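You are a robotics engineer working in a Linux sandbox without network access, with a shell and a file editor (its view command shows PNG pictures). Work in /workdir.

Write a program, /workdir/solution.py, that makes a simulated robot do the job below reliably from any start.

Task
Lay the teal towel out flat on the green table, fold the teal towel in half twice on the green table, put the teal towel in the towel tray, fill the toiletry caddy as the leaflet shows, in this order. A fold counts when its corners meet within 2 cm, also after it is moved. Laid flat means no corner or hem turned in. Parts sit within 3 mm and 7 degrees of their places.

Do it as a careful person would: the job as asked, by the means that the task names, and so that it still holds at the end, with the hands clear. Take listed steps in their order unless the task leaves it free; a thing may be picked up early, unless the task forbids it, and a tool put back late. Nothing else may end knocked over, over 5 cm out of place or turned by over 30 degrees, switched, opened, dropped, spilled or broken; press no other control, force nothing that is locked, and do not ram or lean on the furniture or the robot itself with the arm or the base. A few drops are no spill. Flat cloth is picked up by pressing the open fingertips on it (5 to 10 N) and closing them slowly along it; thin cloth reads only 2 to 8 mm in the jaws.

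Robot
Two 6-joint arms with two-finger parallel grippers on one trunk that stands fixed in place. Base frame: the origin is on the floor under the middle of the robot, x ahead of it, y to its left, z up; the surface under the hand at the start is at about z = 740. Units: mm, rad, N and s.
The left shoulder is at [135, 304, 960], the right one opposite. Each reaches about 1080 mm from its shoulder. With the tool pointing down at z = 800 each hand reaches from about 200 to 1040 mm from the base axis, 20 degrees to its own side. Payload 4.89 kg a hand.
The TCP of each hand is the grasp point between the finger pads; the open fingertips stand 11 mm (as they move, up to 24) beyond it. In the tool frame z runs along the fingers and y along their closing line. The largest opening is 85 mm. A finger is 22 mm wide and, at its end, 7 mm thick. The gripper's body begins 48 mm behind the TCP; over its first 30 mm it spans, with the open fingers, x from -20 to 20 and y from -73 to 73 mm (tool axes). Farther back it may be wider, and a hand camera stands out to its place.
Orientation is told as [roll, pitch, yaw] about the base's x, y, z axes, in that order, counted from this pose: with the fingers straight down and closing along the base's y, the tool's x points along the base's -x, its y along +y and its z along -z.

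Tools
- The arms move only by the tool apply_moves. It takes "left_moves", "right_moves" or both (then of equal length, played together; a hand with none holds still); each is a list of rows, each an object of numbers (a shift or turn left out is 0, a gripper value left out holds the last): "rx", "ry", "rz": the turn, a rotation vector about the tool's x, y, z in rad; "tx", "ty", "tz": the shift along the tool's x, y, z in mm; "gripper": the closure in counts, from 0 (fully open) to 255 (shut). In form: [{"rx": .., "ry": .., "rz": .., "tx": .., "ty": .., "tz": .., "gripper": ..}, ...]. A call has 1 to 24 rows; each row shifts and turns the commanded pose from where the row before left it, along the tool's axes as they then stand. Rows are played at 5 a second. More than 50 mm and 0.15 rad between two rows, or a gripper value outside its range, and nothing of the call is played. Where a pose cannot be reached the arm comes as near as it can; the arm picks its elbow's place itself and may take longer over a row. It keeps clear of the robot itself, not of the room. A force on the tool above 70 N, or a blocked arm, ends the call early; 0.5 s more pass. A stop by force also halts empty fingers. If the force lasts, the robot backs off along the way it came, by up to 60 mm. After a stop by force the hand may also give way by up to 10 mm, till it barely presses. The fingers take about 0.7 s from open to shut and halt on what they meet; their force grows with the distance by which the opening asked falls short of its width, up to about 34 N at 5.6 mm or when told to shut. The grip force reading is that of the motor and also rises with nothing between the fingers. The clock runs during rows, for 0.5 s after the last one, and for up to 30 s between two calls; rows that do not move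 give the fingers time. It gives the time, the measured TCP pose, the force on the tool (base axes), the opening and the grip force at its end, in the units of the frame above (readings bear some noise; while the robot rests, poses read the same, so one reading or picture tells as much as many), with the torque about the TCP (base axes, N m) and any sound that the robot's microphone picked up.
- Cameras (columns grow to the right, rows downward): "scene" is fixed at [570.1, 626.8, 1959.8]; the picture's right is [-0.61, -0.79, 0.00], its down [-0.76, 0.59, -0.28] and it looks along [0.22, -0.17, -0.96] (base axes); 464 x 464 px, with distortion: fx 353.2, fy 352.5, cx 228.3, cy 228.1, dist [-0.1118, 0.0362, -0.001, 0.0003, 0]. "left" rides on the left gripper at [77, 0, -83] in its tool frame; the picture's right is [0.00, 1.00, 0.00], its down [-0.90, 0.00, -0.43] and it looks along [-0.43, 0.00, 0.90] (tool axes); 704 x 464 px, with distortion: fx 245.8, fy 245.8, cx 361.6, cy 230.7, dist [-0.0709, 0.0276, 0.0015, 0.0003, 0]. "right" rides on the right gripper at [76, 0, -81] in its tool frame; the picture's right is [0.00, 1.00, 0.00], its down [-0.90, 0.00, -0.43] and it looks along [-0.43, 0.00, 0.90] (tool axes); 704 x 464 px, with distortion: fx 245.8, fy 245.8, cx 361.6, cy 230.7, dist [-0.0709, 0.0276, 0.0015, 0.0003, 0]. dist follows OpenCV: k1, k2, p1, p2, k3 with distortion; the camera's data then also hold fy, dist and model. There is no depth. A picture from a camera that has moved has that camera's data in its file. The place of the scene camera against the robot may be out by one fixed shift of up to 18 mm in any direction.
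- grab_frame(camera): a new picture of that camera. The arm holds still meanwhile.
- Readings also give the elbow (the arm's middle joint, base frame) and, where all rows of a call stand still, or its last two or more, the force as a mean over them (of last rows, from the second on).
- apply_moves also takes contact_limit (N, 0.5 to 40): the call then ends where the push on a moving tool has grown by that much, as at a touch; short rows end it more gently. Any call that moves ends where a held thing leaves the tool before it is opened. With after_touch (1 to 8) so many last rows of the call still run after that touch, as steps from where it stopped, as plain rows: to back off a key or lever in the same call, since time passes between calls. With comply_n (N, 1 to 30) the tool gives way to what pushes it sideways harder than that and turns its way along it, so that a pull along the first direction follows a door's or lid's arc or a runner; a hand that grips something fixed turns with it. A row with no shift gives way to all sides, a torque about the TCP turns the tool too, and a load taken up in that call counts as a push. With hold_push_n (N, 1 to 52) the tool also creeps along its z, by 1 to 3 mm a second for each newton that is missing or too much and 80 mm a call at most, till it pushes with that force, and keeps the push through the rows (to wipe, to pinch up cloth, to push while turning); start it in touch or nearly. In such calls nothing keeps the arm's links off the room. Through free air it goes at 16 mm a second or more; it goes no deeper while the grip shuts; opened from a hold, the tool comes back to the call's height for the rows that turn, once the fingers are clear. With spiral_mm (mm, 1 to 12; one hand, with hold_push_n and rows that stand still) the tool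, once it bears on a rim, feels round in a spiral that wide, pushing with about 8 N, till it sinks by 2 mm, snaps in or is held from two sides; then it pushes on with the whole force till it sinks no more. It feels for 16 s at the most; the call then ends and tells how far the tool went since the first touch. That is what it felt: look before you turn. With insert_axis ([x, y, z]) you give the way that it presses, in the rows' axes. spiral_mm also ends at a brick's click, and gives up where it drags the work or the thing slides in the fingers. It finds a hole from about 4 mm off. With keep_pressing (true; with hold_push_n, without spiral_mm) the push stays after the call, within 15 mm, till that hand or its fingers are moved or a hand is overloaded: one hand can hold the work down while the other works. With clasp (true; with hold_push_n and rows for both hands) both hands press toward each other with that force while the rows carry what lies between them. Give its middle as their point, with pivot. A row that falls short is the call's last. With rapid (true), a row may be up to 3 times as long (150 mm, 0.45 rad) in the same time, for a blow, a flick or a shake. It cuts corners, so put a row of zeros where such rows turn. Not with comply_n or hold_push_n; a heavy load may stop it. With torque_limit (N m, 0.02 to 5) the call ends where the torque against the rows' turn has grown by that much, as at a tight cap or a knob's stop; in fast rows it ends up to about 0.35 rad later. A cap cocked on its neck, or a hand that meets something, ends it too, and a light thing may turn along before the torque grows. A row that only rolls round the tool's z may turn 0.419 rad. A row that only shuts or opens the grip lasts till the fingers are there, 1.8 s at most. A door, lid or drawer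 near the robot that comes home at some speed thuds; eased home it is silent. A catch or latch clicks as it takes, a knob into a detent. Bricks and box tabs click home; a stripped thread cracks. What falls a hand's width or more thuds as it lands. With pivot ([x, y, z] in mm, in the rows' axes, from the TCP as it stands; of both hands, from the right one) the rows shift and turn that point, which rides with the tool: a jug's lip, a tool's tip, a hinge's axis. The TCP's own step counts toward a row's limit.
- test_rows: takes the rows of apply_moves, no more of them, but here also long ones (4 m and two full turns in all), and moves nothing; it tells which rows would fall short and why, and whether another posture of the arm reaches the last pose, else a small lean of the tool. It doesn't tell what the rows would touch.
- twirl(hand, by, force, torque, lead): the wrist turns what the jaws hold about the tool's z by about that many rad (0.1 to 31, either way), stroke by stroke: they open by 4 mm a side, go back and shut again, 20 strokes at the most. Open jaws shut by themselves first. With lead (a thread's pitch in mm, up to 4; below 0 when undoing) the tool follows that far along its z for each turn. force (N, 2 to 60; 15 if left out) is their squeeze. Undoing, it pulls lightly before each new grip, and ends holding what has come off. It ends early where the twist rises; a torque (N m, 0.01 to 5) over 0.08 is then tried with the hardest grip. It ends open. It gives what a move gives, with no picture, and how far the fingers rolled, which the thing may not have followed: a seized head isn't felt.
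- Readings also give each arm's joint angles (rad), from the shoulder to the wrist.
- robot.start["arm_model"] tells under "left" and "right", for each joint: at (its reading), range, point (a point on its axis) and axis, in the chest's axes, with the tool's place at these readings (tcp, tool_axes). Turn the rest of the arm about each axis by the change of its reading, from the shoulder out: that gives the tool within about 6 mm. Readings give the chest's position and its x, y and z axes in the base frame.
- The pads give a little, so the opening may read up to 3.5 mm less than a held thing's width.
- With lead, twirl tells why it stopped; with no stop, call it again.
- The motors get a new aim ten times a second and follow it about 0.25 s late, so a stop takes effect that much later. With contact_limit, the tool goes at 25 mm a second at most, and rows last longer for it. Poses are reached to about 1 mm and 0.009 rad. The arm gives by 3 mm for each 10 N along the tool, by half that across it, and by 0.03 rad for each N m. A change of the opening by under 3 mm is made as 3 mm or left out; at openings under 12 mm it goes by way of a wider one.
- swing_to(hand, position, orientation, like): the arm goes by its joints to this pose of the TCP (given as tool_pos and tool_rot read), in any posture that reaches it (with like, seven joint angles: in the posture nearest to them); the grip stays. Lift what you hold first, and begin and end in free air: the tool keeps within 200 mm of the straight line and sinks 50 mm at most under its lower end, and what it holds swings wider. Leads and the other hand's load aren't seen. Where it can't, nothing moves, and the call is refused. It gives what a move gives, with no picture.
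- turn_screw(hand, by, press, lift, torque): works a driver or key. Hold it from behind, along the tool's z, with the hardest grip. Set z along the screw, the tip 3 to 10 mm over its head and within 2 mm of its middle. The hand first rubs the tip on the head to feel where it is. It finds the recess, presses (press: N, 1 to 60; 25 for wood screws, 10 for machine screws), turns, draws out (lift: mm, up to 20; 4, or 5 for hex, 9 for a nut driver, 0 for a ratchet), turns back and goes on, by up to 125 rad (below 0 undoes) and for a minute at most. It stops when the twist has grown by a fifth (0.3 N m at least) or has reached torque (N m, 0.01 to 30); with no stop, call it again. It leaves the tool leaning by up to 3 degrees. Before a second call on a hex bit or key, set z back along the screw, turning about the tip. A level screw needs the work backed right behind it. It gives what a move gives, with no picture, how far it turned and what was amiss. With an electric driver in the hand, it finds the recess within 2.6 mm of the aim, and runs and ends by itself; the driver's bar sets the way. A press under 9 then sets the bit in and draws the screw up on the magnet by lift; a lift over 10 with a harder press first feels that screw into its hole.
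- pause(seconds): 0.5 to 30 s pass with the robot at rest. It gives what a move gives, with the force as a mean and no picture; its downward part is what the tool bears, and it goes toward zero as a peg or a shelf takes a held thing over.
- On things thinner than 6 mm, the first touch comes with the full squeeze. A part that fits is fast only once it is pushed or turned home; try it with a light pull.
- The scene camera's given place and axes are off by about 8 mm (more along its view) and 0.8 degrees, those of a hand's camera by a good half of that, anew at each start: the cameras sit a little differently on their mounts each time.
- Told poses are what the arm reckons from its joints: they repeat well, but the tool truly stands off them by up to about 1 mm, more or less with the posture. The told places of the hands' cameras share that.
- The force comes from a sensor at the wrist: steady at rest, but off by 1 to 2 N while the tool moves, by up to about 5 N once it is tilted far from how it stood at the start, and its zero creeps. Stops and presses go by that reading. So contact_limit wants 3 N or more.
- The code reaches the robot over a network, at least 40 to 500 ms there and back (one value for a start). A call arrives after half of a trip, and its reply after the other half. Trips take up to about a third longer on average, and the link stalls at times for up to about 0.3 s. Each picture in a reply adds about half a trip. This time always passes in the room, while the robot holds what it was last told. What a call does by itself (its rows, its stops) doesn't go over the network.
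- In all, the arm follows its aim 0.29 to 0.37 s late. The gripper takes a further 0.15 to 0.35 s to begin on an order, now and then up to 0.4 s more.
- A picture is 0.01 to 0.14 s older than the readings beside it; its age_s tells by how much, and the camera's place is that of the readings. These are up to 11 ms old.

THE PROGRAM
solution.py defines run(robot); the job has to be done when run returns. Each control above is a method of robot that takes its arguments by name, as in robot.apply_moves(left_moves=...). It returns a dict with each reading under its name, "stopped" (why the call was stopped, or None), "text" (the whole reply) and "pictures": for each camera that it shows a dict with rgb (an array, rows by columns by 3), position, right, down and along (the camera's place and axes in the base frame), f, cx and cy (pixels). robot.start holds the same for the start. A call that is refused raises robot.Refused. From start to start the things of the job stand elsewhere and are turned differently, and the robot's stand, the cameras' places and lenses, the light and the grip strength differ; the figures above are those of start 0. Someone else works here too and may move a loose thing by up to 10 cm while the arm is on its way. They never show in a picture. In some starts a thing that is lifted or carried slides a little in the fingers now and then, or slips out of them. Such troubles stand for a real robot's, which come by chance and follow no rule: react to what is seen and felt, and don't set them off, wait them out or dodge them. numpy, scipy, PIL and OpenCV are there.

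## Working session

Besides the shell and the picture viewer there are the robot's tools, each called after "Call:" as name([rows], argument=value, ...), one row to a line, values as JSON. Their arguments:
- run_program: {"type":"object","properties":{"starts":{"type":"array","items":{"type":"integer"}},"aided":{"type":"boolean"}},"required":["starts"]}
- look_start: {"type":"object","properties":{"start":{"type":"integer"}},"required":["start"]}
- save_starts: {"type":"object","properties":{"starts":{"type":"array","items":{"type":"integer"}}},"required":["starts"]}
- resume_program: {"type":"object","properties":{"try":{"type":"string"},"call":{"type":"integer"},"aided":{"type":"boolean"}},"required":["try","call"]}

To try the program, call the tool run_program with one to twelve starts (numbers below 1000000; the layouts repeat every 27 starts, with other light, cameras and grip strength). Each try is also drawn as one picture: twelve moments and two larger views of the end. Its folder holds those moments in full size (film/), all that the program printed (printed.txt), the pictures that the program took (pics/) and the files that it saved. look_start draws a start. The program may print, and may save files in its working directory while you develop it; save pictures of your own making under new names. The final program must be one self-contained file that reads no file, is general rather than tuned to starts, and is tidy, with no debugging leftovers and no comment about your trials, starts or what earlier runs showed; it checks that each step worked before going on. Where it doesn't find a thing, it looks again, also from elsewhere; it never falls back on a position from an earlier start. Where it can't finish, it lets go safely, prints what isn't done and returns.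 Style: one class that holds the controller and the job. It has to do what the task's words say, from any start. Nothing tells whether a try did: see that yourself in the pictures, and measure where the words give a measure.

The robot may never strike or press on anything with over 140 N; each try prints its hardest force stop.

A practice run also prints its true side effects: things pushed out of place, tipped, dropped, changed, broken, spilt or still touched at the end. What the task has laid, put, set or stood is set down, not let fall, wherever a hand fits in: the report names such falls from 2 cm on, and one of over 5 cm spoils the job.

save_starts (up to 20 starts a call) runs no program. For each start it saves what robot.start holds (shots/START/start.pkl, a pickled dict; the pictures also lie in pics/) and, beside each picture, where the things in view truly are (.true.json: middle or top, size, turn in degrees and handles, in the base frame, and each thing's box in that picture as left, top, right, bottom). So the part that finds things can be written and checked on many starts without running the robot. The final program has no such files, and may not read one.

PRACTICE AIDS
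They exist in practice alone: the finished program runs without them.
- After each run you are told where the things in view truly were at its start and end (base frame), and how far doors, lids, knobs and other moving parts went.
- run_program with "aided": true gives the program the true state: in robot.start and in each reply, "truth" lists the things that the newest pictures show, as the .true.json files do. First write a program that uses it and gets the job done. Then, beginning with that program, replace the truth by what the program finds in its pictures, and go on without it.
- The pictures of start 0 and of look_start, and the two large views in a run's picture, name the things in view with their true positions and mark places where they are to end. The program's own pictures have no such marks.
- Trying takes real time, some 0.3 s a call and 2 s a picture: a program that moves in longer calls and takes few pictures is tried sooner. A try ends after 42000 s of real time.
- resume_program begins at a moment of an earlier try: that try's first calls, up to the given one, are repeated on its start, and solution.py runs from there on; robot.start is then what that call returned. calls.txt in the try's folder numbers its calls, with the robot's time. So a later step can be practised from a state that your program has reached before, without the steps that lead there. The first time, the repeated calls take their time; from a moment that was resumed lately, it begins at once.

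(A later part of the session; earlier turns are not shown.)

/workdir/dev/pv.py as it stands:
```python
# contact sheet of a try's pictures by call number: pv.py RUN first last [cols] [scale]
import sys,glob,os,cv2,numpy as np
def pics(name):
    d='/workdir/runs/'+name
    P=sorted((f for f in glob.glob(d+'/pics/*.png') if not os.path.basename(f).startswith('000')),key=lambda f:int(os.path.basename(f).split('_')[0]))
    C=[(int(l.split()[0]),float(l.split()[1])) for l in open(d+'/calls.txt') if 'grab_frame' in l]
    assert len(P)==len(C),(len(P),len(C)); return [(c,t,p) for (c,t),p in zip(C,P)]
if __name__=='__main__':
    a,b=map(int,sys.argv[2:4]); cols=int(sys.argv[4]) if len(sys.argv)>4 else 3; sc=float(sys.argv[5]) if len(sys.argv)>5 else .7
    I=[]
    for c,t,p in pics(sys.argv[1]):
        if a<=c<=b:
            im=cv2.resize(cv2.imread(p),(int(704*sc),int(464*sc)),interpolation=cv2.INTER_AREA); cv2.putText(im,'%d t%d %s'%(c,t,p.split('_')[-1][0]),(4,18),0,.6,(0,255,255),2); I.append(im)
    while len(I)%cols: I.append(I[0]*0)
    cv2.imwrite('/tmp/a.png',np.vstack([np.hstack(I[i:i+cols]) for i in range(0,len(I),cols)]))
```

Call:
run_program(starts=[39,40,41,42,44,46,47,49,51,53], aided=true)

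```text
start 39: the program ran to its end; ended at 710 s after 338 calls; force stops 0; side effects: none; picture: runs/066_start39/film.png
truly, at the start (base frame, mm): teal towel middle [851.0, 278.0, 764.0], its own corners [[964.0, 280.0, 743.0], [827.0, 225.0, 742.0], [810.0, 155.0, 749.0], [872.0, 429.0, 746.0]], 26% lying open; green table top [993.0, 138.0, 740.0], turned -135.0 degrees; towel tray inside top [1104.0, 468.0, 746.0], turned -163.0 degrees; toiletry caddy middle [726.0, 9.0, 759.0], turned 47.0 degrees; shampoo bottle middle [670.0, 107.0, 787.0], turned -135.0 degrees; conditioner bottle middle [578.0, -52.0, 787.0], turned -100.0 degrees; shower gel bottle middle [614.0, 51.0, 787.0], turned -135.0 degrees; body lotion bottle middle [507.0, 21.0, 787.0], turned 30.0 degrees; soap dish middle [620.0, 156.0, 759.0], turned -135.0 degrees; lavender soap middle [571.0, 206.0, 758.0], turned -135.0 degrees; cotton bud pot middle [564.0, 100.0, 774.0], turned -135.0 degrees; pot lid middle [515.0, 150.0, 757.0], turned -135.0 degrees; lip balm tin middle [463.0, 105.0, 760.0], turned 67.0 degrees; toiletries board middle [615.0, 49.0, 744.0], turned -135.0 degrees
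truly, at the end (base frame, mm): teal towel middle [855.0, 279.0, 763.0], its own corners [[965.0, 279.0, 743.0], [836.0, 227.0, 742.0], [830.0, 155.0, 743.0], [872.0, 429.0, 746.0]], 28% lying open; green table top [993.0, 138.0, 740.0], turned -135.0 degrees; towel tray inside top [1104.0, 468.0, 746.0], turned -163.0 degrees; toiletry caddy middle [726.0, 9.0, 759.0], turned 47.0 degrees; shampoo bottle middle [652.0, -21.0, 797.0], turned 50.0 degrees; conditioner bottle middle [684.0, 14.0, 797.0], turned 45.0 degrees; shower gel bottle middle [716.0, 50.0, 797.0], turned 47.0 degrees; body lotion bottle middle [750.0, 85.0, 797.0], turned 45.0 degrees; soap dish middle [620.0, 156.0, 759.0], turned -135.0 degrees; lavender soap middle [571.0, 206.0, 758.0], turned -135.0 degrees; cotton bud pot middle [751.0, 178.0, 760.0], turned -50.0 degrees; pot lid middle [515.0, 150.0, 757.0], turned -135.0 degrees; lip balm tin middle [463.0, 105.0, 760.0], turned 67.0 degrees
RESULT up #73 shamp room 2 o56 roll -0.0 z14/15 at (-172,224) ok
RESULT up #156 condi room 2 o56 roll 0.0 z23/24 at (-429,212) ok
RESULT aside #254 cotton bud pot (-80,230)
RESULT up #236 showe room -11 o41 roll 0.2 z23/24 at (-361,176) made room
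RESULT up #268 showe room 2 o56 roll -0.0 z23/24 at (-362,176) ok

start 40: the program ran to its end; ended at 869 s after 428 calls; force stops 0; side effects: none; picture: runs/066_start40/film.png
truly, at the start (base frame, mm): teal towel middle [816.0, 455.0, 764.0], its own corners [[929.0, 456.0, 743.0], [792.0, 402.0, 742.0], [774.0, 332.0, 749.0], [836.0, 606.0, 746.0]], 26% lying open; green table top [958.0, 315.0, 740.0], turned -135.0 degrees; towel tray inside top [1056.0, 699.0, 746.0], turned -130.0 degrees; toiletry caddy middle [656.0, 150.0, 759.0], turned -135.0 degrees; shampoo bottle middle [634.0, 284.0, 787.0], turned -135.0 degrees; conditioner bottle middle [426.0, 168.0, 755.0], turned -54.0 degrees; shower gel bottle middle [578.0, 228.0, 787.0], turned -135.0 degrees; body lotion bottle middle [543.0, 182.0, 787.0], turned 100.0 degrees; soap dish middle [585.0, 333.0, 759.0], turned -135.0 degrees; lavender soap middle [535.0, 383.0, 758.0], turned -135.0 degrees; cotton bud pot middle [529.0, 277.0, 774.0], turned -135.0 degrees; pot lid middle [474.0, 338.0, 757.0], turned -75.0 degrees; lip balm tin middle [431.0, 257.0, 760.0], turned 171.0 degrees; toiletries board middle [580.0, 226.0, 744.0], turned -135.0 degrees
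truly, at the end (base frame, mm): teal towel middle [836.0, 509.0, 765.0], its own corners [[945.0, 483.0, 743.0], [824.0, 477.0, 742.0], [839.0, 416.0, 743.0], [834.0, 618.0, 746.0]], 20% lying open; green table top [958.0, 315.0, 740.0], turned -135.0 degrees; towel tray inside top [1056.0, 699.0, 746.0], turned -130.0 degrees; toiletry caddy middle [656.0, 151.0, 759.0], turned -136.0 degrees; shampoo bottle middle [732.0, 176.0, 797.0], turned -137.0 degrees; conditioner bottle middle [697.0, 143.0, 797.0], turned -136.0 degrees; shower gel bottle middle [662.0, 109.0, 797.0], turned -136.0 degrees; body lotion bottle middle [629.0, 75.0, 797.0], turned -137.0 degrees; soap dish middle [766.0, 394.0, 750.0], turned -137.0 degrees; lavender soap middle [537.0, 384.0, 758.0], turned -135.0 degrees; cotton bud pot middle [805.0, 429.0, 768.0], turned -134.0 degrees; pot lid middle [475.0, 340.0, 757.0], turned -75.0 degrees; lip balm tin middle [432.0, 259.0, 760.0], turned 171.0 degrees
RESULT up #84 shamp room 2 o56 roll 0.0 z14/15 at (-103,49) ok
RESULT up #140 condi room 2 o56 roll 0.0 z14/15 at (-475,148) ok
RESULT aside #225 soap dish (-80,230)
RESULT up #205 condi room -11 o41 roll -0.2 z14/15 at (-202,141) made room
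RESULT up #239 condi room 2 o56 roll 0.0 z14/15 at (-201,142) ok
RESULT aside #341 cotton bud pot (-20,230)
RESULT up #322 showe room -5 o41 roll -0.2 z23/24 at (-292,177) made room
RESULT up #354 showe room 2 o56 roll 0.0 z23/24 at (-293,177) ok

start 41: the program ran to its end; ended at 1041 s after 500 calls; force stops 0; side effects: none; picture: runs/066_start41/film.png
truly, at the start (base frame, mm): teal towel middle [816.0, 455.0, 764.0], its own corners [[929.0, 456.0, 743.0], [792.0, 402.0, 742.0], [774.0, 332.0, 749.0], [836.0, 606.0, 746.0]], 26% lying open; green table top [958.0, 315.0, 740.0], turned -135.0 degrees; towel tray inside top [1094.0, 678.0, 746.0], turned -142.0 degrees; toiletry caddy middle [656.0, 150.0, 759.0], turned -135.0 degrees; shampoo bottle middle [619.0, 284.0, 787.0], turned 6.0 degrees; conditioner bottle middle [535.0, 172.0, 787.0], turned -98.0 degrees; shower gel bottle middle [578.0, 228.0, 787.0], turned -135.0 degrees; body lotion bottle middle [465.0, 209.0, 787.0], turned 49.0 degrees; soap dish middle [585.0, 333.0, 759.0], turned -135.0 degrees; lavender soap middle [535.0, 383.0, 758.0], turned -135.0 degrees; cotton bud pot middle [529.0, 277.0, 774.0], turned -135.0 degrees; pot lid middle [455.0, 327.0, 757.0], turned -113.0 degrees; lip balm tin middle [424.0, 271.0, 760.0], turned -135.0 degrees; toiletries board middle [580.0, 226.0, 744.0], turned -135.0 degrees
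truly, at the end (base frame, mm): teal towel middle [816.0, 455.0, 764.0], its own corners [[929.0, 456.0, 743.0], [792.0, 402.0, 742.0], [775.0, 333.0, 747.0], [836.0, 606.0, 746.0]], 26% lying open; green table top [958.0, 315.0, 740.0], turned -135.0 degrees; towel tray inside top [1094.0, 678.0, 746.0], turned -142.0 degrees; toiletry caddy middle [657.0, 150.0, 759.0], turned -135.0 degrees; shampoo bottle middle [732.0, 177.0, 797.0], turned -133.0 degrees; conditioner bottle middle [699.0, 143.0, 797.0], turned -136.0 degrees; shower gel bottle middle [530.0, 237.0, 764.0], turned -102.0 degrees; body lotion bottle middle [631.0, 75.0, 797.0], turned -133.0 degrees; soap dish middle [585.0, 333.0, 759.0], turned -135.0 degrees; lavender soap middle [535.0, 383.0, 758.0], turned -135.0 degrees; cotton bud pot middle [559.0, 270.0, 774.0], turned -136.0 degrees; pot lid middle [455.0, 327.0, 757.0], turned -113.0 degrees; lip balm tin middle [424.0, 271.0, 760.0], turned -135.0 degrees
RESULT up #73 shamp room 2 o56 roll 0.0 z14/15 at (-63,65) ok
RESULT aside #176 body lotion (-100,230)
RESULT up #156 condi room -7 o56 roll -0.0 z23/24 at (-393,178) made room
RESULT up #189 condi room 2 o56 roll 0.0 z23/24 at (-392,176) ok
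RESULT up #272 showe room 2 o56 roll -0.0 z23/24 at (-356,175) MISS
RESULT up #295 showe room 2 o56 roll 0.0 z23/24 at (-356,175) MISS
RESULT up #320 showe room 2 o56 roll -0.0 z23/24 at (-355,175) MISS
RESULT up #344 showe room 2 o56 roll -0.0 z23/24 at (-356,175) MISS
RESULT up #367 showe room 2 o56 roll -0.0 z23/24 at (-356,175) MISS
RESULT up #391 showe room 2 o56 roll 0.0 z23/24 at (-355,175) MISS
RESULT up #415 showe room 2 o56 roll 0.0 z23/24 at (-356,175) MISS
RESULT up #438 showe room 2 o56 roll 0.0 z23/24 at (-355,174) MISS
RESULT up #462 showe room 2 o56 roll 0.0 z23/24 at (-356,175) MISS
FAILED shower gel attempts #466 [-356.  175.] [743.0, 785.0] 90

start 42: the program ran to its end; ended at 846 s after 431 calls; force stops 0; side effects: none; picture: runs/066_start42/film.png
truly, at the start (base frame, mm): teal towel middle [887.0, 243.0, 764.0], its own corners [[1000.0, 244.0, 743.0], [863.0, 190.0, 742.0], [845.0, 120.0, 749.0], [907.0, 394.0, 746.0]], 26% lying open; green table top [1029.0, 103.0, 740.0], turned -135.0 degrees; towel tray inside top [1115.0, 446.0, 746.0], turned -162.0 degrees; toiletry caddy middle [763.0, -48.0, 759.0], turned -145.0 degrees; shampoo bottle middle [685.0, 39.0, 787.0], turned 114.0 degrees; conditioner bottle middle [578.0, -51.0, 787.0], turned -107.0 degrees; shower gel bottle middle [625.0, -13.0, 787.0], turned 1.0 degrees; body lotion bottle middle [549.0, 31.0, 787.0], turned -157.0 degrees; soap dish middle [649.0, 116.0, 759.0], turned -137.0 degrees; lavender soap middle [582.0, 155.0, 758.0], turned 118.0 degrees; cotton bud pot middle [591.0, 62.0, 774.0], turned -137.0 degrees; pot lid middle [543.0, 113.0, 757.0], turned -137.0 degrees; lip balm tin middle [485.0, 59.0, 760.0], turned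 -137.0 degrees; toiletries board middle [640.0, 10.0, 744.0], turned -137.0 degrees
truly, at the end (base frame, mm): teal towel middle [887.0, 243.0, 763.0], its own corners [[1000.0, 244.0, 743.0], [864.0, 190.0, 742.0], [860.0, 123.0, 743.0], [907.0, 394.0, 746.0]], 27% lying open; green table top [1029.0, 103.0, 740.0], turned -135.0 degrees; towel tray inside top [1115.0, 446.0, 746.0], turned -162.0 degrees; toiletry caddy middle [764.0, -48.0, 759.0], turned -145.0 degrees; shampoo bottle middle [843.0, -35.0, 797.0], turned -145.0 degrees; conditioner bottle middle [804.0, -63.0, 797.0], turned -146.0 degrees; shower gel bottle middle [765.0, -90.0, 797.0], turned -145.0 degrees; body lotion bottle middle [724.0, -117.0, 797.0], turned -144.0 degrees; soap dish middle [649.0, 116.0, 759.0], turned -137.0 degrees; lavender soap middle [582.0, 155.0, 758.0], turned 118.0 degrees; cotton bud pot middle [729.0, 168.0, 760.0], turned 29.0 degrees; pot lid middle [543.0, 113.0, 757.0], turned -137.0 degrees; lip balm tin middle [485.0, 59.0, 760.0], turned -137.0 degrees
RESULT aside #94 shower gel (-60,230)
RESULT up #74 shamp room -10 o41 roll 0.0 z23/24 at (-329,194) made room
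RESULT aside #127 cotton bud pot (-140,230)
RESULT up #107 shamp room 2 o56 roll 0.0 z23/24 at (-329,193) made room
RESULT up #140 shamp room 2 o56 roll -0.0 z23/24 at (-329,194) ok
RESULT up #224 condi room 2 o56 roll 0.0 z23/24 at (-432,165) MISS
RESULT up #248 condi room 2 o56 roll -0.0 z23/24 at (-428,230) ok
RESULT up #298 showe room 2 o41 roll 0.2 z14/16 at (-140,240) ok
RESULT up #361 showe room 2 o56 roll 0.0 z14/15 at (-47,118) ok

start 44: the program ran to its end; ended at 1009 s after 488 calls; force stops 0; side effects: none; picture: runs/066_start44/film.png
truly, at the start (base frame, mm): teal towel middle [887.0, 243.0, 764.0], its own corners [[1000.0, 244.0, 743.0], [863.0, 190.0, 742.0], [845.0, 120.0, 749.0], [907.0, 394.0, 746.0]], 26% lying open; green table top [1029.0, 103.0, 740.0], turned -135.0 degrees; towel tray inside top [1110.0, 442.0, 746.0], turned -145.0 degrees; toiletry caddy middle [727.0, -62.0, 759.0], turned -135.0 degrees; shampoo bottle middle [705.0, 72.0, 787.0], turned -135.0 degrees; conditioner bottle middle [606.0, -52.0, 787.0], turned 45.0 degrees; shower gel bottle middle [661.0, 36.0, 787.0], turned 59.0 degrees; body lotion bottle middle [527.0, -15.0, 787.0], turned 51.0 degrees; soap dish middle [646.0, 121.0, 759.0], turned 145.0 degrees; lavender soap middle [606.0, 171.0, 758.0], turned -135.0 degrees; cotton bud pot middle [600.0, 65.0, 774.0], turned -135.0 degrees; pot lid middle [547.0, 147.0, 757.0], turned 55.0 degrees; lip balm tin middle [502.0, 96.0, 760.0], turned 49.0 degrees; toiletries board middle [651.0, 14.0, 744.0], turned -135.0 degrees
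truly, at the end (base frame, mm): teal towel middle [887.0, 243.0, 764.0], its own corners [[1000.0, 244.0, 743.0], [863.0, 190.0, 743.0], [846.0, 120.0, 747.0], [907.0, 394.0, 746.0]], 27% lying open; green table top [1029.0, 103.0, 740.0], turned -135.0 degrees; towel tray inside top [1110.0, 442.0, 746.0], turned -145.0 degrees; toiletry caddy middle [727.0, -62.0, 759.0], turned -135.0 degrees; shampoo bottle middle [803.0, -37.0, 797.0], turned -137.0 degrees; conditioner bottle middle [648.0, -22.0, 764.0], turned 126.0 degrees; shower gel bottle middle [736.0, -104.0, 797.0], turned -135.0 degrees; body lotion bottle middle [702.0, -138.0, 797.0], turned -137.0 degrees; soap dish middle [646.0, 121.0, 759.0], turned 145.0 degrees; lavender soap middle [606.0, 170.0, 758.0], turned -135.0 degrees; cotton bud pot middle [600.0, 65.0, 774.0], turned -135.0 degrees; pot lid middle [547.0, 147.0, 757.0], turned 55.0 degrees; lip balm tin middle [502.0, 96.0, 760.0], turned 49.0 degrees
RESULT up #74 shamp room 2 o56 roll 0.0 z14/15 at (-185,211) ok
RESULT aside #179 shower gel (-140,230)
RESULT up #159 condi room -7 o41 roll 0.2 z23/24 at (-395,239) made room
RESULT up #192 condi room -7 o41 roll 0.2 z23/24 at (-395,239) MISS
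RESULT up #216 condi room -7 o41 roll 0.2 z23/24 at (-395,239) MISS
RESULT up #240 condi room -7 o41 roll 0.2 z23/24 at (-395,239) MISS
RESULT up #264 condi room -7 o41 roll 0.2 z23/24 at (-395,239) MISS
RESULT up #288 condi room -7 o41 roll 0.2 z23/24 at (-395,239) MISS
RESULT up #312 condi room -7 o41 roll 0.2 z23/24 at (-395,239) MISS
RESULT up #336 condi room -7 o41 roll 0.2 z23/24 at (-395,239) MISS
RESULT up #361 condi room -7 o41 roll 0.2 z23/24 at (-395,239) MISS
FAILED conditioner attempts #366 [-397.  239.] [747.0, 782.0] 90
RESULT up #412 showe room 2 o56 roll 0.0 z14/15 at (-233,122) ok

start 46: the program ran to its end; ended at 1221 s after 585 calls; force stops 0; side effects: none; picture: runs/066_start46/film.png
truly, at the start (base frame, mm): teal towel middle [816.0, 455.0, 764.0], its own corners [[929.0, 456.0, 743.0], [792.0, 402.0, 742.0], [774.0, 332.0, 749.0], [836.0, 606.0, 746.0]], 26% lying open; green table top [958.0, 315.0, 740.0], turned -135.0 degrees; towel tray inside top [1054.0, 677.0, 746.0], turned -141.0 degrees; toiletry caddy middle [658.0, 150.0, 759.0], turned -133.0 degrees; shampoo bottle middle [619.0, 261.0, 787.0], turned 6.0 degrees; conditioner bottle middle [515.0, 167.0, 787.0], turned -136.0 degrees; shower gel bottle middle [564.0, 237.0, 787.0], turned -66.0 degrees; body lotion bottle middle [462.0, 191.0, 787.0], turned 87.0 degrees; soap dish middle [580.0, 327.0, 759.0], turned -136.0 degrees; lavender soap middle [511.0, 372.0, 758.0], turned 121.0 degrees; cotton bud pot middle [523.0, 272.0, 774.0], turned -136.0 degrees; pot lid middle [475.0, 323.0, 757.0], turned -136.0 degrees; lip balm tin middle [444.0, 272.0, 760.0], turned 149.0 degrees; toiletries board middle [573.0, 221.0, 744.0], turned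 -136.0 degrees
truly, at the end (base frame, mm): teal towel middle [819.0, 458.0, 763.0], its own corners [[929.0, 456.0, 743.0], [794.0, 401.0, 743.0], [824.0, 348.0, 743.0], [836.0, 606.0, 746.0]], 27% lying open; green table top [958.0, 315.0, 740.0], turned -135.0 degrees; towel tray inside top [1054.0, 677.0, 746.0], turned -141.0 degrees; toiletry caddy middle [658.0, 149.0, 759.0], turned -134.0 degrees; shampoo bottle middle [733.0, 178.0, 797.0], turned -137.0 degrees; conditioner bottle middle [699.0, 142.0, 797.0], turned -134.0 degrees; shower gel bottle middle [667.0, 107.0, 797.0], turned -133.0 degrees; body lotion bottle middle [633.0, 72.0, 797.0], turned -134.0 degrees; soap dish middle [580.0, 327.0, 759.0], turned -136.0 degrees; lavender soap middle [511.0, 372.0, 758.0], turned 121.0 degrees; cotton bud pot middle [872.0, 357.0, 760.0], turned -130.0 degrees; pot lid middle [475.0, 323.0, 757.0], turned -136.0 degrees; lip balm tin middle [444.0, 272.0, 760.0], turned 149.0 degrees
RESULT aside #93 shower gel (-100,230)
RESULT up #73 shamp room -2 o41 roll 0.0 z24/24 at (-303,236) made room
RESULT up #107 shamp room -2 o41 roll -0.2 z24/24 at (-303,236) ok
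RESULT aside #392 cotton bud pot (-20,280)
RESULT up #370 condi room 1 o56 roll 0.0 z24/24 at (-399,185) made room
RESULT up #405 condi room 2 o56 roll 0.0 z24/24 at (-399,185) ok
RESULT up #489 showe room 2 o56 roll -0.0 z15/15 at (-133,199) ok
RESULT up #543 body  room 2 o56 roll -0.0 z15/15 at (-487,157) ok

start 47: the program ran to its end; ended at 744 s after 357 calls; force stops 0; side effects: none; picture: runs/066_start47/film.png
truly, at the start (base frame, mm): teal towel middle [887.0, 243.0, 764.0], its own corners [[1000.0, 244.0, 743.0], [863.0, 190.0, 742.0], [845.0, 120.0, 750.0], [903.0, 384.0, 761.0]], 26% lying open; green table top [1029.0, 103.0, 740.0], turned -135.0 degrees; towel tray inside top [1095.0, 436.0, 746.0], turned -113.0 degrees; toiletry caddy middle [721.0, -70.0, 759.0], turned -137.0 degrees; shampoo bottle middle [703.0, 64.0, 787.0], turned -137.0 degrees; conditioner bottle middle [588.0, -44.0, 787.0], turned -137.0 degrees; shower gel bottle middle [416.0, 26.0, 755.0], turned 132.0 degrees; body lotion bottle middle [523.0, -12.0, 787.0], turned -132.0 degrees; soap dish middle [655.0, 115.0, 759.0], turned -137.0 degrees; lavender soap middle [669.0, 18.0, 758.0], turned -62.0 degrees; cotton bud pot middle [598.0, 61.0, 774.0], turned -137.0 degrees; pot lid middle [550.0, 112.0, 757.0], turned -137.0 degrees; lip balm tin middle [518.0, 63.0, 760.0], turned -165.0 degrees; toiletries board middle [647.0, 9.0, 744.0], turned -137.0 degrees
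truly, at the end (base frame, mm): teal towel middle [887.0, 243.0, 764.0], its own corners [[1000.0, 244.0, 743.0], [863.0, 190.0, 742.0], [845.0, 120.0, 749.0], [903.0, 384.0, 761.0]], 26% lying open; green table top [1029.0, 103.0, 740.0], turned -135.0 degrees; towel tray inside top [1095.0, 436.0, 746.0], turned -113.0 degrees; toiletry caddy middle [721.0, -70.0, 759.0], turned -137.0 degrees; shampoo bottle middle [1061.0, 5.0, 755.0], turned 160.0 degrees; conditioner bottle middle [763.0, -79.0, 797.0], turned -137.0 degrees; shower gel bottle middle [728.0, -112.0, 797.0], turned -138.0 degrees; body lotion bottle middle [694.0, -145.0, 797.0], turned -139.0 degrees; soap dish middle [654.0, 116.0, 759.0], turned -136.0 degrees; lavender soap middle [669.0, 18.0, 758.0], turned -62.0 degrees; cotton bud pot middle [598.0, 61.0, 774.0], turned -137.0 degrees; pot lid middle [550.0, 112.0, 757.0], turned -137.0 degrees; lip balm tin middle [518.0, 63.0, 760.0], turned -165.0 degrees
FAILED shampoo the shampoo is out of reach #98 [-56. 513.] [736.0, 774.0] 90
RESULT aside #163 body lotion (-120,230)
RESULT up #142 condi room -11 o41 roll 0.2 z23/24 at (-419,163) made room
RESULT up #176 condi room 2 o41 roll 0.0 z23/24 at (-418,164) ok
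RESULT up #228 showe room 2 o56 roll -0.0 z14/15 at (-498,44) ok
RESULT up #284 showe room 2 o56 roll 0.0 z14/15 at (-132,137) ok

start 49: the program ran to its end; ended at 907 s after 423 calls; force stops 0; side effects: none; picture: runs/066_start49/film.png
truly, at the start (base frame, mm): teal towel middle [816.0, 455.0, 764.0], its own corners [[929.0, 456.0, 743.0], [792.0, 402.0, 742.0], [774.0, 332.0, 749.0], [836.0, 606.0, 746.0]], 26% lying open; green table top [958.0, 315.0, 740.0], turned -135.0 degrees; towel tray inside top [1060.0, 661.0, 746.0], turned -118.0 degrees; toiletry caddy middle [714.0, 178.0, 759.0], turned 64.0 degrees; shampoo bottle middle [634.0, 284.0, 787.0], turned -135.0 degrees; conditioner bottle middle [543.0, 116.0, 787.0], turned -21.0 degrees; shower gel bottle middle [578.0, 228.0, 787.0], turned -135.0 degrees; body lotion bottle middle [491.0, 226.0, 787.0], turned -167.0 degrees; soap dish middle [585.0, 333.0, 759.0], turned -135.0 degrees; lavender soap middle [525.0, 383.0, 758.0], turned 160.0 degrees; cotton bud pot middle [529.0, 277.0, 774.0], turned -135.0 degrees; pot lid middle [479.0, 327.0, 757.0], turned -135.0 degrees; lip balm tin middle [454.0, 272.0, 760.0], turned -59.0 degrees; toiletries board middle [580.0, 226.0, 744.0], turned -135.0 degrees
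truly, at the end (base frame, mm): teal towel middle [816.0, 455.0, 764.0], its own corners [[929.0, 456.0, 743.0], [792.0, 402.0, 742.0], [792.0, 335.0, 743.0], [836.0, 606.0, 746.0]], 27% lying open; green table top [958.0, 315.0, 740.0], turned -135.0 degrees; towel tray inside top [1060.0, 661.0, 746.0], turned -118.0 degrees; toiletry caddy middle [716.0, 177.0, 759.0], turned 63.0 degrees; shampoo bottle middle [652.0, 129.0, 797.0], turned 63.0 degrees; conditioner bottle middle [674.0, 171.0, 797.0], turned 65.0 degrees; shower gel bottle middle [696.0, 215.0, 797.0], turned 65.0 degrees; body lotion bottle middle [716.0, 257.0, 797.0], turned 60.0 degrees; soap dish middle [585.0, 333.0, 759.0], turned -135.0 degrees; lavender soap middle [525.0, 383.0, 758.0], turned 160.0 degrees; cotton bud pot middle [529.0, 277.0, 774.0], turned -135.0 degrees; pot lid middle [479.0, 327.0, 757.0], turned -135.0 degrees; lip balm tin middle [454.0, 272.0, 760.0], turned -59.0 degrees
RESULT aside #95 shower gel (-80,230)
RESULT up #75 shamp room -7 o41 roll 0.2 z23/24 at (-277,247) made room
RESULT up #108 shamp room 2 o48 roll 0.0 z23/24 at (-277,247) MISS
RESULT up #133 shamp room -4 o41 roll -0.2 z23/24 at (-258,252) MISS
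RESULT up #157 shamp room -4 o41 roll -0.2 z23/24 at (-258,252) ok
RESULT up #242 condi room 2 o56 roll -0.0 z23/32 at (-385,283) ok
RESULT up #300 showe room 2 o56 roll 0.0 z14/15 at (-130,242) ok
RESULT up #354 showe room 2 o56 roll -0.0 z14/15 at (-68,121) ok

start 51: the program ran to its end; ended at 759 s after 382 calls; force stops 0; side effects: none; picture: runs/066_start51/film.png
truly, at the start (base frame, mm): teal towel middle [887.0, 242.0, 764.0], its own corners [[1000.0, 244.0, 743.0], [863.0, 189.0, 742.0], [845.0, 120.0, 749.0], [907.0, 394.0, 746.0]], 26% lying open; green table top [1029.0, 103.0, 740.0], turned -135.0 degrees; towel tray inside top [1091.0, 447.0, 746.0], turned -147.0 degrees; toiletry caddy middle [727.0, -62.0, 759.0], turned -135.0 degrees; shampoo bottle middle [705.0, 71.0, 787.0], turned -135.0 degrees; conditioner bottle middle [587.0, -21.0, 787.0], turned 2.0 degrees; shower gel bottle middle [661.0, 32.0, 787.0], turned 80.0 degrees; body lotion bottle middle [544.0, 9.0, 787.0], turned -135.0 degrees; soap dish middle [655.0, 121.0, 759.0], turned -135.0 degrees; lavender soap middle [606.0, 170.0, 758.0], turned -135.0 degrees; cotton bud pot middle [600.0, 65.0, 774.0], turned -135.0 degrees; pot lid middle [547.0, 143.0, 757.0], turned -146.0 degrees; lip balm tin middle [494.0, 59.0, 760.0], turned -135.0 degrees; toiletries board middle [651.0, 14.0, 744.0], turned -135.0 degrees
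truly, at the end (base frame, mm): teal towel middle [887.0, 252.0, 763.0], its own corners [[1007.0, 250.0, 744.0], [855.0, 204.0, 742.0], [855.0, 132.0, 743.0], [905.0, 394.0, 746.0]], 26% lying open; green table top [1029.0, 103.0, 740.0], turned -135.0 degrees; towel tray inside top [1091.0, 447.0, 746.0], turned -147.0 degrees; toiletry caddy middle [727.0, -62.0, 759.0], turned -135.0 degrees; shampoo bottle middle [802.0, -36.0, 797.0], turned -134.0 degrees; conditioner bottle middle [768.0, -69.0, 797.0], turned -136.0 degrees; shower gel bottle middle [734.0, -103.0, 797.0], turned -136.0 degrees; body lotion bottle middle [701.0, -138.0, 797.0], turned -139.0 degrees; soap dish middle [655.0, 121.0, 759.0], turned -134.0 degrees; lavender soap middle [606.0, 170.0, 758.0], turned -135.0 degrees; cotton bud pot middle [925.0, 187.0, 770.0], turned -140.0 degrees; pot lid middle [547.0, 143.0, 757.0], turned -146.0 degrees; lip balm tin middle [494.0, 59.0, 760.0], turned -135.0 degrees
RESULT up #75 shamp room 2 o56 roll -0.0 z14/15 at (-123,299) ok
RESULT aside #179 body lotion (-120,230)
RESULT up #157 condi room -6 o56 roll 0.0 z23/24 at (-380,156) made room
RESULT aside #212 cotton bud pot (-20,280)
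RESULT up #192 condi room -6 o56 roll 0.0 z23/24 at (-380,155) made room
RESULT up #225 condi room 2 o56 roll 0.0 z23/24 at (-379,155) ok
RESULT up #311 showe room 2 o56 roll 0.0 z23/24 at (-430,123) ok

start 53: the program ran to its end; ended at 854 s after 426 calls; force stops 0; side effects: none; picture: runs/066_start53/film.png
truly, at the start (base frame, mm): teal towel middle [816.0, 455.0, 764.0], its own corners [[929.0, 456.0, 743.0], [792.0, 402.0, 742.0], [774.0, 332.0, 749.0], [836.0, 606.0, 746.0]], 26% lying open; green table top [958.0, 315.0, 740.0], turned -135.0 degrees; towel tray inside top [1081.0, 692.0, 746.0], turned -143.0 degrees; toiletry caddy middle [656.0, 150.0, 759.0], turned -135.0 degrees; shampoo bottle middle [634.0, 284.0, 787.0], turned -135.0 degrees; conditioner bottle middle [495.0, 97.0, 755.0], turned -37.0 degrees; shower gel bottle middle [578.0, 228.0, 787.0], turned -135.0 degrees; body lotion bottle middle [462.0, 205.0, 787.0], turned 77.0 degrees; soap dish middle [585.0, 333.0, 759.0], turned -135.0 degrees; lavender soap middle [535.0, 383.0, 758.0], turned -135.0 degrees; cotton bud pot middle [486.0, 341.0, 774.0], turned 41.0 degrees; pot lid middle [443.0, 298.0, 757.0], turned 148.0 degrees; lip balm tin middle [414.0, 238.0, 760.0], turned 131.0 degrees; toiletries board middle [580.0, 226.0, 744.0], turned -135.0 degrees
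truly, at the end (base frame, mm): teal towel middle [861.0, 498.0, 764.0], its own corners [[967.0, 522.0, 743.0], [864.0, 455.0, 742.0], [893.0, 395.0, 743.0], [821.0, 614.0, 746.0]], 23% lying open; green table top [958.0, 315.0, 740.0], turned -135.0 degrees; towel tray inside top [1081.0, 692.0, 746.0], turned -143.0 degrees; toiletry caddy middle [659.0, 153.0, 759.0], turned -136.0 degrees; shampoo bottle middle [735.0, 178.0, 797.0], turned -137.0 degrees; conditioner bottle middle [701.0, 145.0, 797.0], turned -137.0 degrees; shower gel bottle middle [666.0, 111.0, 797.0], turned -137.0 degrees; body lotion bottle middle [632.0, 78.0, 797.0], turned -136.0 degrees; soap dish middle [845.0, 403.0, 756.0], turned -139.0 degrees; lavender soap middle [539.0, 385.0, 758.0], turned -136.0 degrees; cotton bud pot middle [489.0, 344.0, 774.0], turned 41.0 degrees; pot lid middle [446.0, 301.0, 757.0], turned 148.0 degrees; lip balm tin middle [409.0, 235.0, 758.0], turned 129.0 degrees
RESULT up #75 shamp room 2 o56 roll 0.0 z23/24 at (-295,208) MISS
RESULT aside #120 shower gel (-120,230)
RESULT up #99 shamp room 2 o56 roll 0.0 z23/24 at (-294,208) made room
RESULT up #134 shamp room 2 o56 roll -0.0 z23/24 at (-294,208) ok
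RESULT up #185 condi room 2 o56 roll 0.0 z14/15 at (-482,250) ok
RESULT up #241 condi room 2 o56 roll 0.0 z14/15 at (-129,143) ok
RESULT aside #343 soap dish (-20,280)
RESULT up #324 showe room -13 o41 roll -0.2 z23/15 at (-210,155) made room
RESULT up #356 showe room 2 o56 roll 0.0 z14/15 at (-208,155) ok
```

```bash
cd /workdir && awk '/^#(2[5-9][0-9]|3[0-2][0-9]) /' runs/066_start41/log.txt | cut -c1-160; echo; awk '/^#(19[0-9]|2[0-2][0-9]) /' runs/066_start44/log.txt | cut -c1-160; echo;  awk '/^#(1[5-9][0-9]|[23][0-9][0-9]) /' runs/066_start46/log.txt | cut -c1-160; sed -n 270,282p runs/066_start41/calls.txt; sed -n 190,200p runs/066_start44/calls.txt; python3 dev/pv.py 066_start41 262 296 4 .6; cp /tmp/a.png /tmp/b.png; python3 dev/pv.py 066_start44 186 200 3 .8
```

```text
#258 t510   caddy True 0.90 [-0.2 -0.  -0.   0. ]
#264 t522   caddy True 0.99 [ 0.3  0.4 -0.   0. ]
#272 t540 inspect shower gel [537.6 234.3 768.4   2.9] lying (array([  7.6,  -2.7, -16.6]), -102.0, 90)
#281 t562   caddy True 0.91 [-0.4 -0.4  0.   0. ]
#287 t574   caddy True 0.98 [ 0.3  0.3 -0.  -0. ]
#295 t592 inspect shower gel [537.6 235.2 768.4   2.9] lying (array([  7.6,  -1.8, -16.6]), -102.0, 90)
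#305 t614   caddy True 0.90 [-0.1 -0.3  0.  -0. ]
#312 t628   caddy True 0.99 [ 0.1  0.4 -0.  -0. ]
#320 t646 inspect shower gel [538.4 235.9 768.4   2.9] lying (array([  8.4,  -1.1, -16.6]), -102.0, 90)
#329 t667   caddy True 0.91 [-0.1 -0.3 -0.   0. ]

#192 t381 inspect conditioner [642.8 -25.7 768.5   0.6] lying (array([ -5.2,  -3.7, -13.5]), 126.0, 90)
#202 t401   caddy True 0.98 [-0.1 -0.1  0.  -0. ]
#208 t414   caddy True 0.99 [ 0.8  0.9  0.  -0. ]
#216 t433 inspect conditioner [642.8 -25.7 768.5   0.6] lying (array([ -5.2,  -3.7, -13.5]), 126.0, 90)
#226 t453   caddy True 0.98 [-0.7 -0.8  0.   0. ]

#152 t311   caddy True 0.95 [ 0.   0.1  0.  -0. ]
#161 t327 inspect conditioner [515.2 167.  826.   -0.1]  (array([0.2, 0. , 0. ]), -136.0, 0)
#161 t327   label err 0
#165 t336   settle 3 [ 0.3 -0.4  0. ]
#168 t340  take True check [-0.4  0.2] 0.71 at [ 0.1  0.5 12. ] open 21.8 19.5
#179 t360   caddy True 0.94 [ 0.2  0.1 -0.   0. ]
#185 t373   caddy True 0.99 [-0.2  0.2 -0.  -0. ]
#202 t411 inspect conditioner [488.2 200.4 817.    0. ]  (array([ -9.8,  14.4, -12. ]), -143.0, 34)
#202 t411   label err 38
#206 t420   settle 3 [ 0.3 -0.2 -0.9]
#209 t424  take False check [1.1 1. ] 0.46 at [ 0.3  0.1 14.2] open 33.1 20.0
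#216 t437   caddy True 0.94 [ 0.  -0.3  0.   0. ]
#223 t449   caddy True 0.99 [-0.1  0.2 -0.   0. ]
#239 t485 inspect conditioner [487.3 204.9 817.    0. ]  (array([ -9.7,  15.9, -11. ]), -145.0, 37)
#239 t485   label err 61
#241 t491   settle 1 [-0.1 -0.1 -0.6]
#242 t491  take False check [-0.1  1. ] 0.33 at [ 0.2  0.2 38.9] open 36.3 0.0
#249 t504   caddy True 0.94 [ 0.1 -0.3 -0.  -0. ]
#255 t514   caddy True 0.99 [-0.1  0.3 -0.  -0. ]
#272 t552 inspect conditioner [487.5 205.  817.   -0. ]  (array([ -9.5,  16. , -11. ]), -145.0, 37)
#272 t552   label err 60
#275 t559   settle 2 [-0.2  0.2  0.4]
#276 t559  take False check [-0.3  1. ] 0.33 at [ 0.2 -0.2 37.9] open 35.5 0.0
#283 t572   caddy True 0.94 [ 0.  -0.2  0.   0. ]
#289 t583   caddy True 0.99 [ 0.1  0.3 -0.   0. ]
#306 t619 inspect conditioner [487.4 205.  817.    0.3]  (array([ -9.6,  16. , -11. ]), -145.0, 37)
#306 t619   label err 60
#309 t627   settle 2 [ 0.3 -0.  -0.2]
#312 t631  take False check [0.1 0.7] 0.42 at [ 0.6 -0.6 13.4] open 33.1 19.7
#319 t644   caddy True 0.94 [-0.1 -0.2 -0.  -0. ]
#325 t654   caddy True 0.99 [-0.1  0.1 -0.   0. ]
#341 t691 inspect conditioner [487.2 206.  817.   -0.1]  (array([-9.8, 16. , -7. ]), -141.0, 46)
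#341 t691   label err -67
#346 t706   settle 3 [-0.3 -0.6  0. ]
#349 t710  take False check [0.1 2.1] 0.50 at [-0.3  0.6 12.8] open 17.2 0.0
#356 t722   caddy True 0.94 [ 0.2 -0.2 -0.  -0. ]
#362 t735   caddy True 0.99 [-0.1  0.2 -0.   0. ]
#370 t755 inspect conditioner [503.  182.2 769.    2.3] lying (array([  6. ,  -5.8, -13. ]), -137.0, 90)
#377 t769 inspect cotton bud pot [498.6 235.7 799.   -0.1]  (array([ 0.6, -1.3,  0. ]), -142.0, 0)
#382 t781   settle 3 [ 0.5  0.4 -0.1]
#385 t786  take True check [-0.4  1.3] 0.88 at [-0.6  0.   5.3] open 39.8 19.0
#397 t811   caddy True 0.95 [ 0.1 -0.  -0.   0. ]
270 536.6 s grab_frame
271 540.3 s apply_moves
272 540.3 s grab_frame
273 545.8 s apply_moves
274 549.1 s apply_moves
275 550.1 s apply_moves
276 551.5 s apply_moves
277 552.6 s apply_moves
278 556.4 s apply_moves
279 556.4 s grab_frame
280 562.2 s apply_moves
281 562.2 s grab_frame
282 567.2 s apply_moves
190 378.1 s grab_frame
191 381.8 s apply_moves
192 381.9 s grab_frame
193 383.5 s apply_moves
194 385.6 s apply_moves
195 390.1 s apply_moves
196 391.0 s apply_moves
197 392.4 s apply_moves
198 393.5 s apply_moves
199 395.7 s apply_moves
200 395.8 s grab_frame
```

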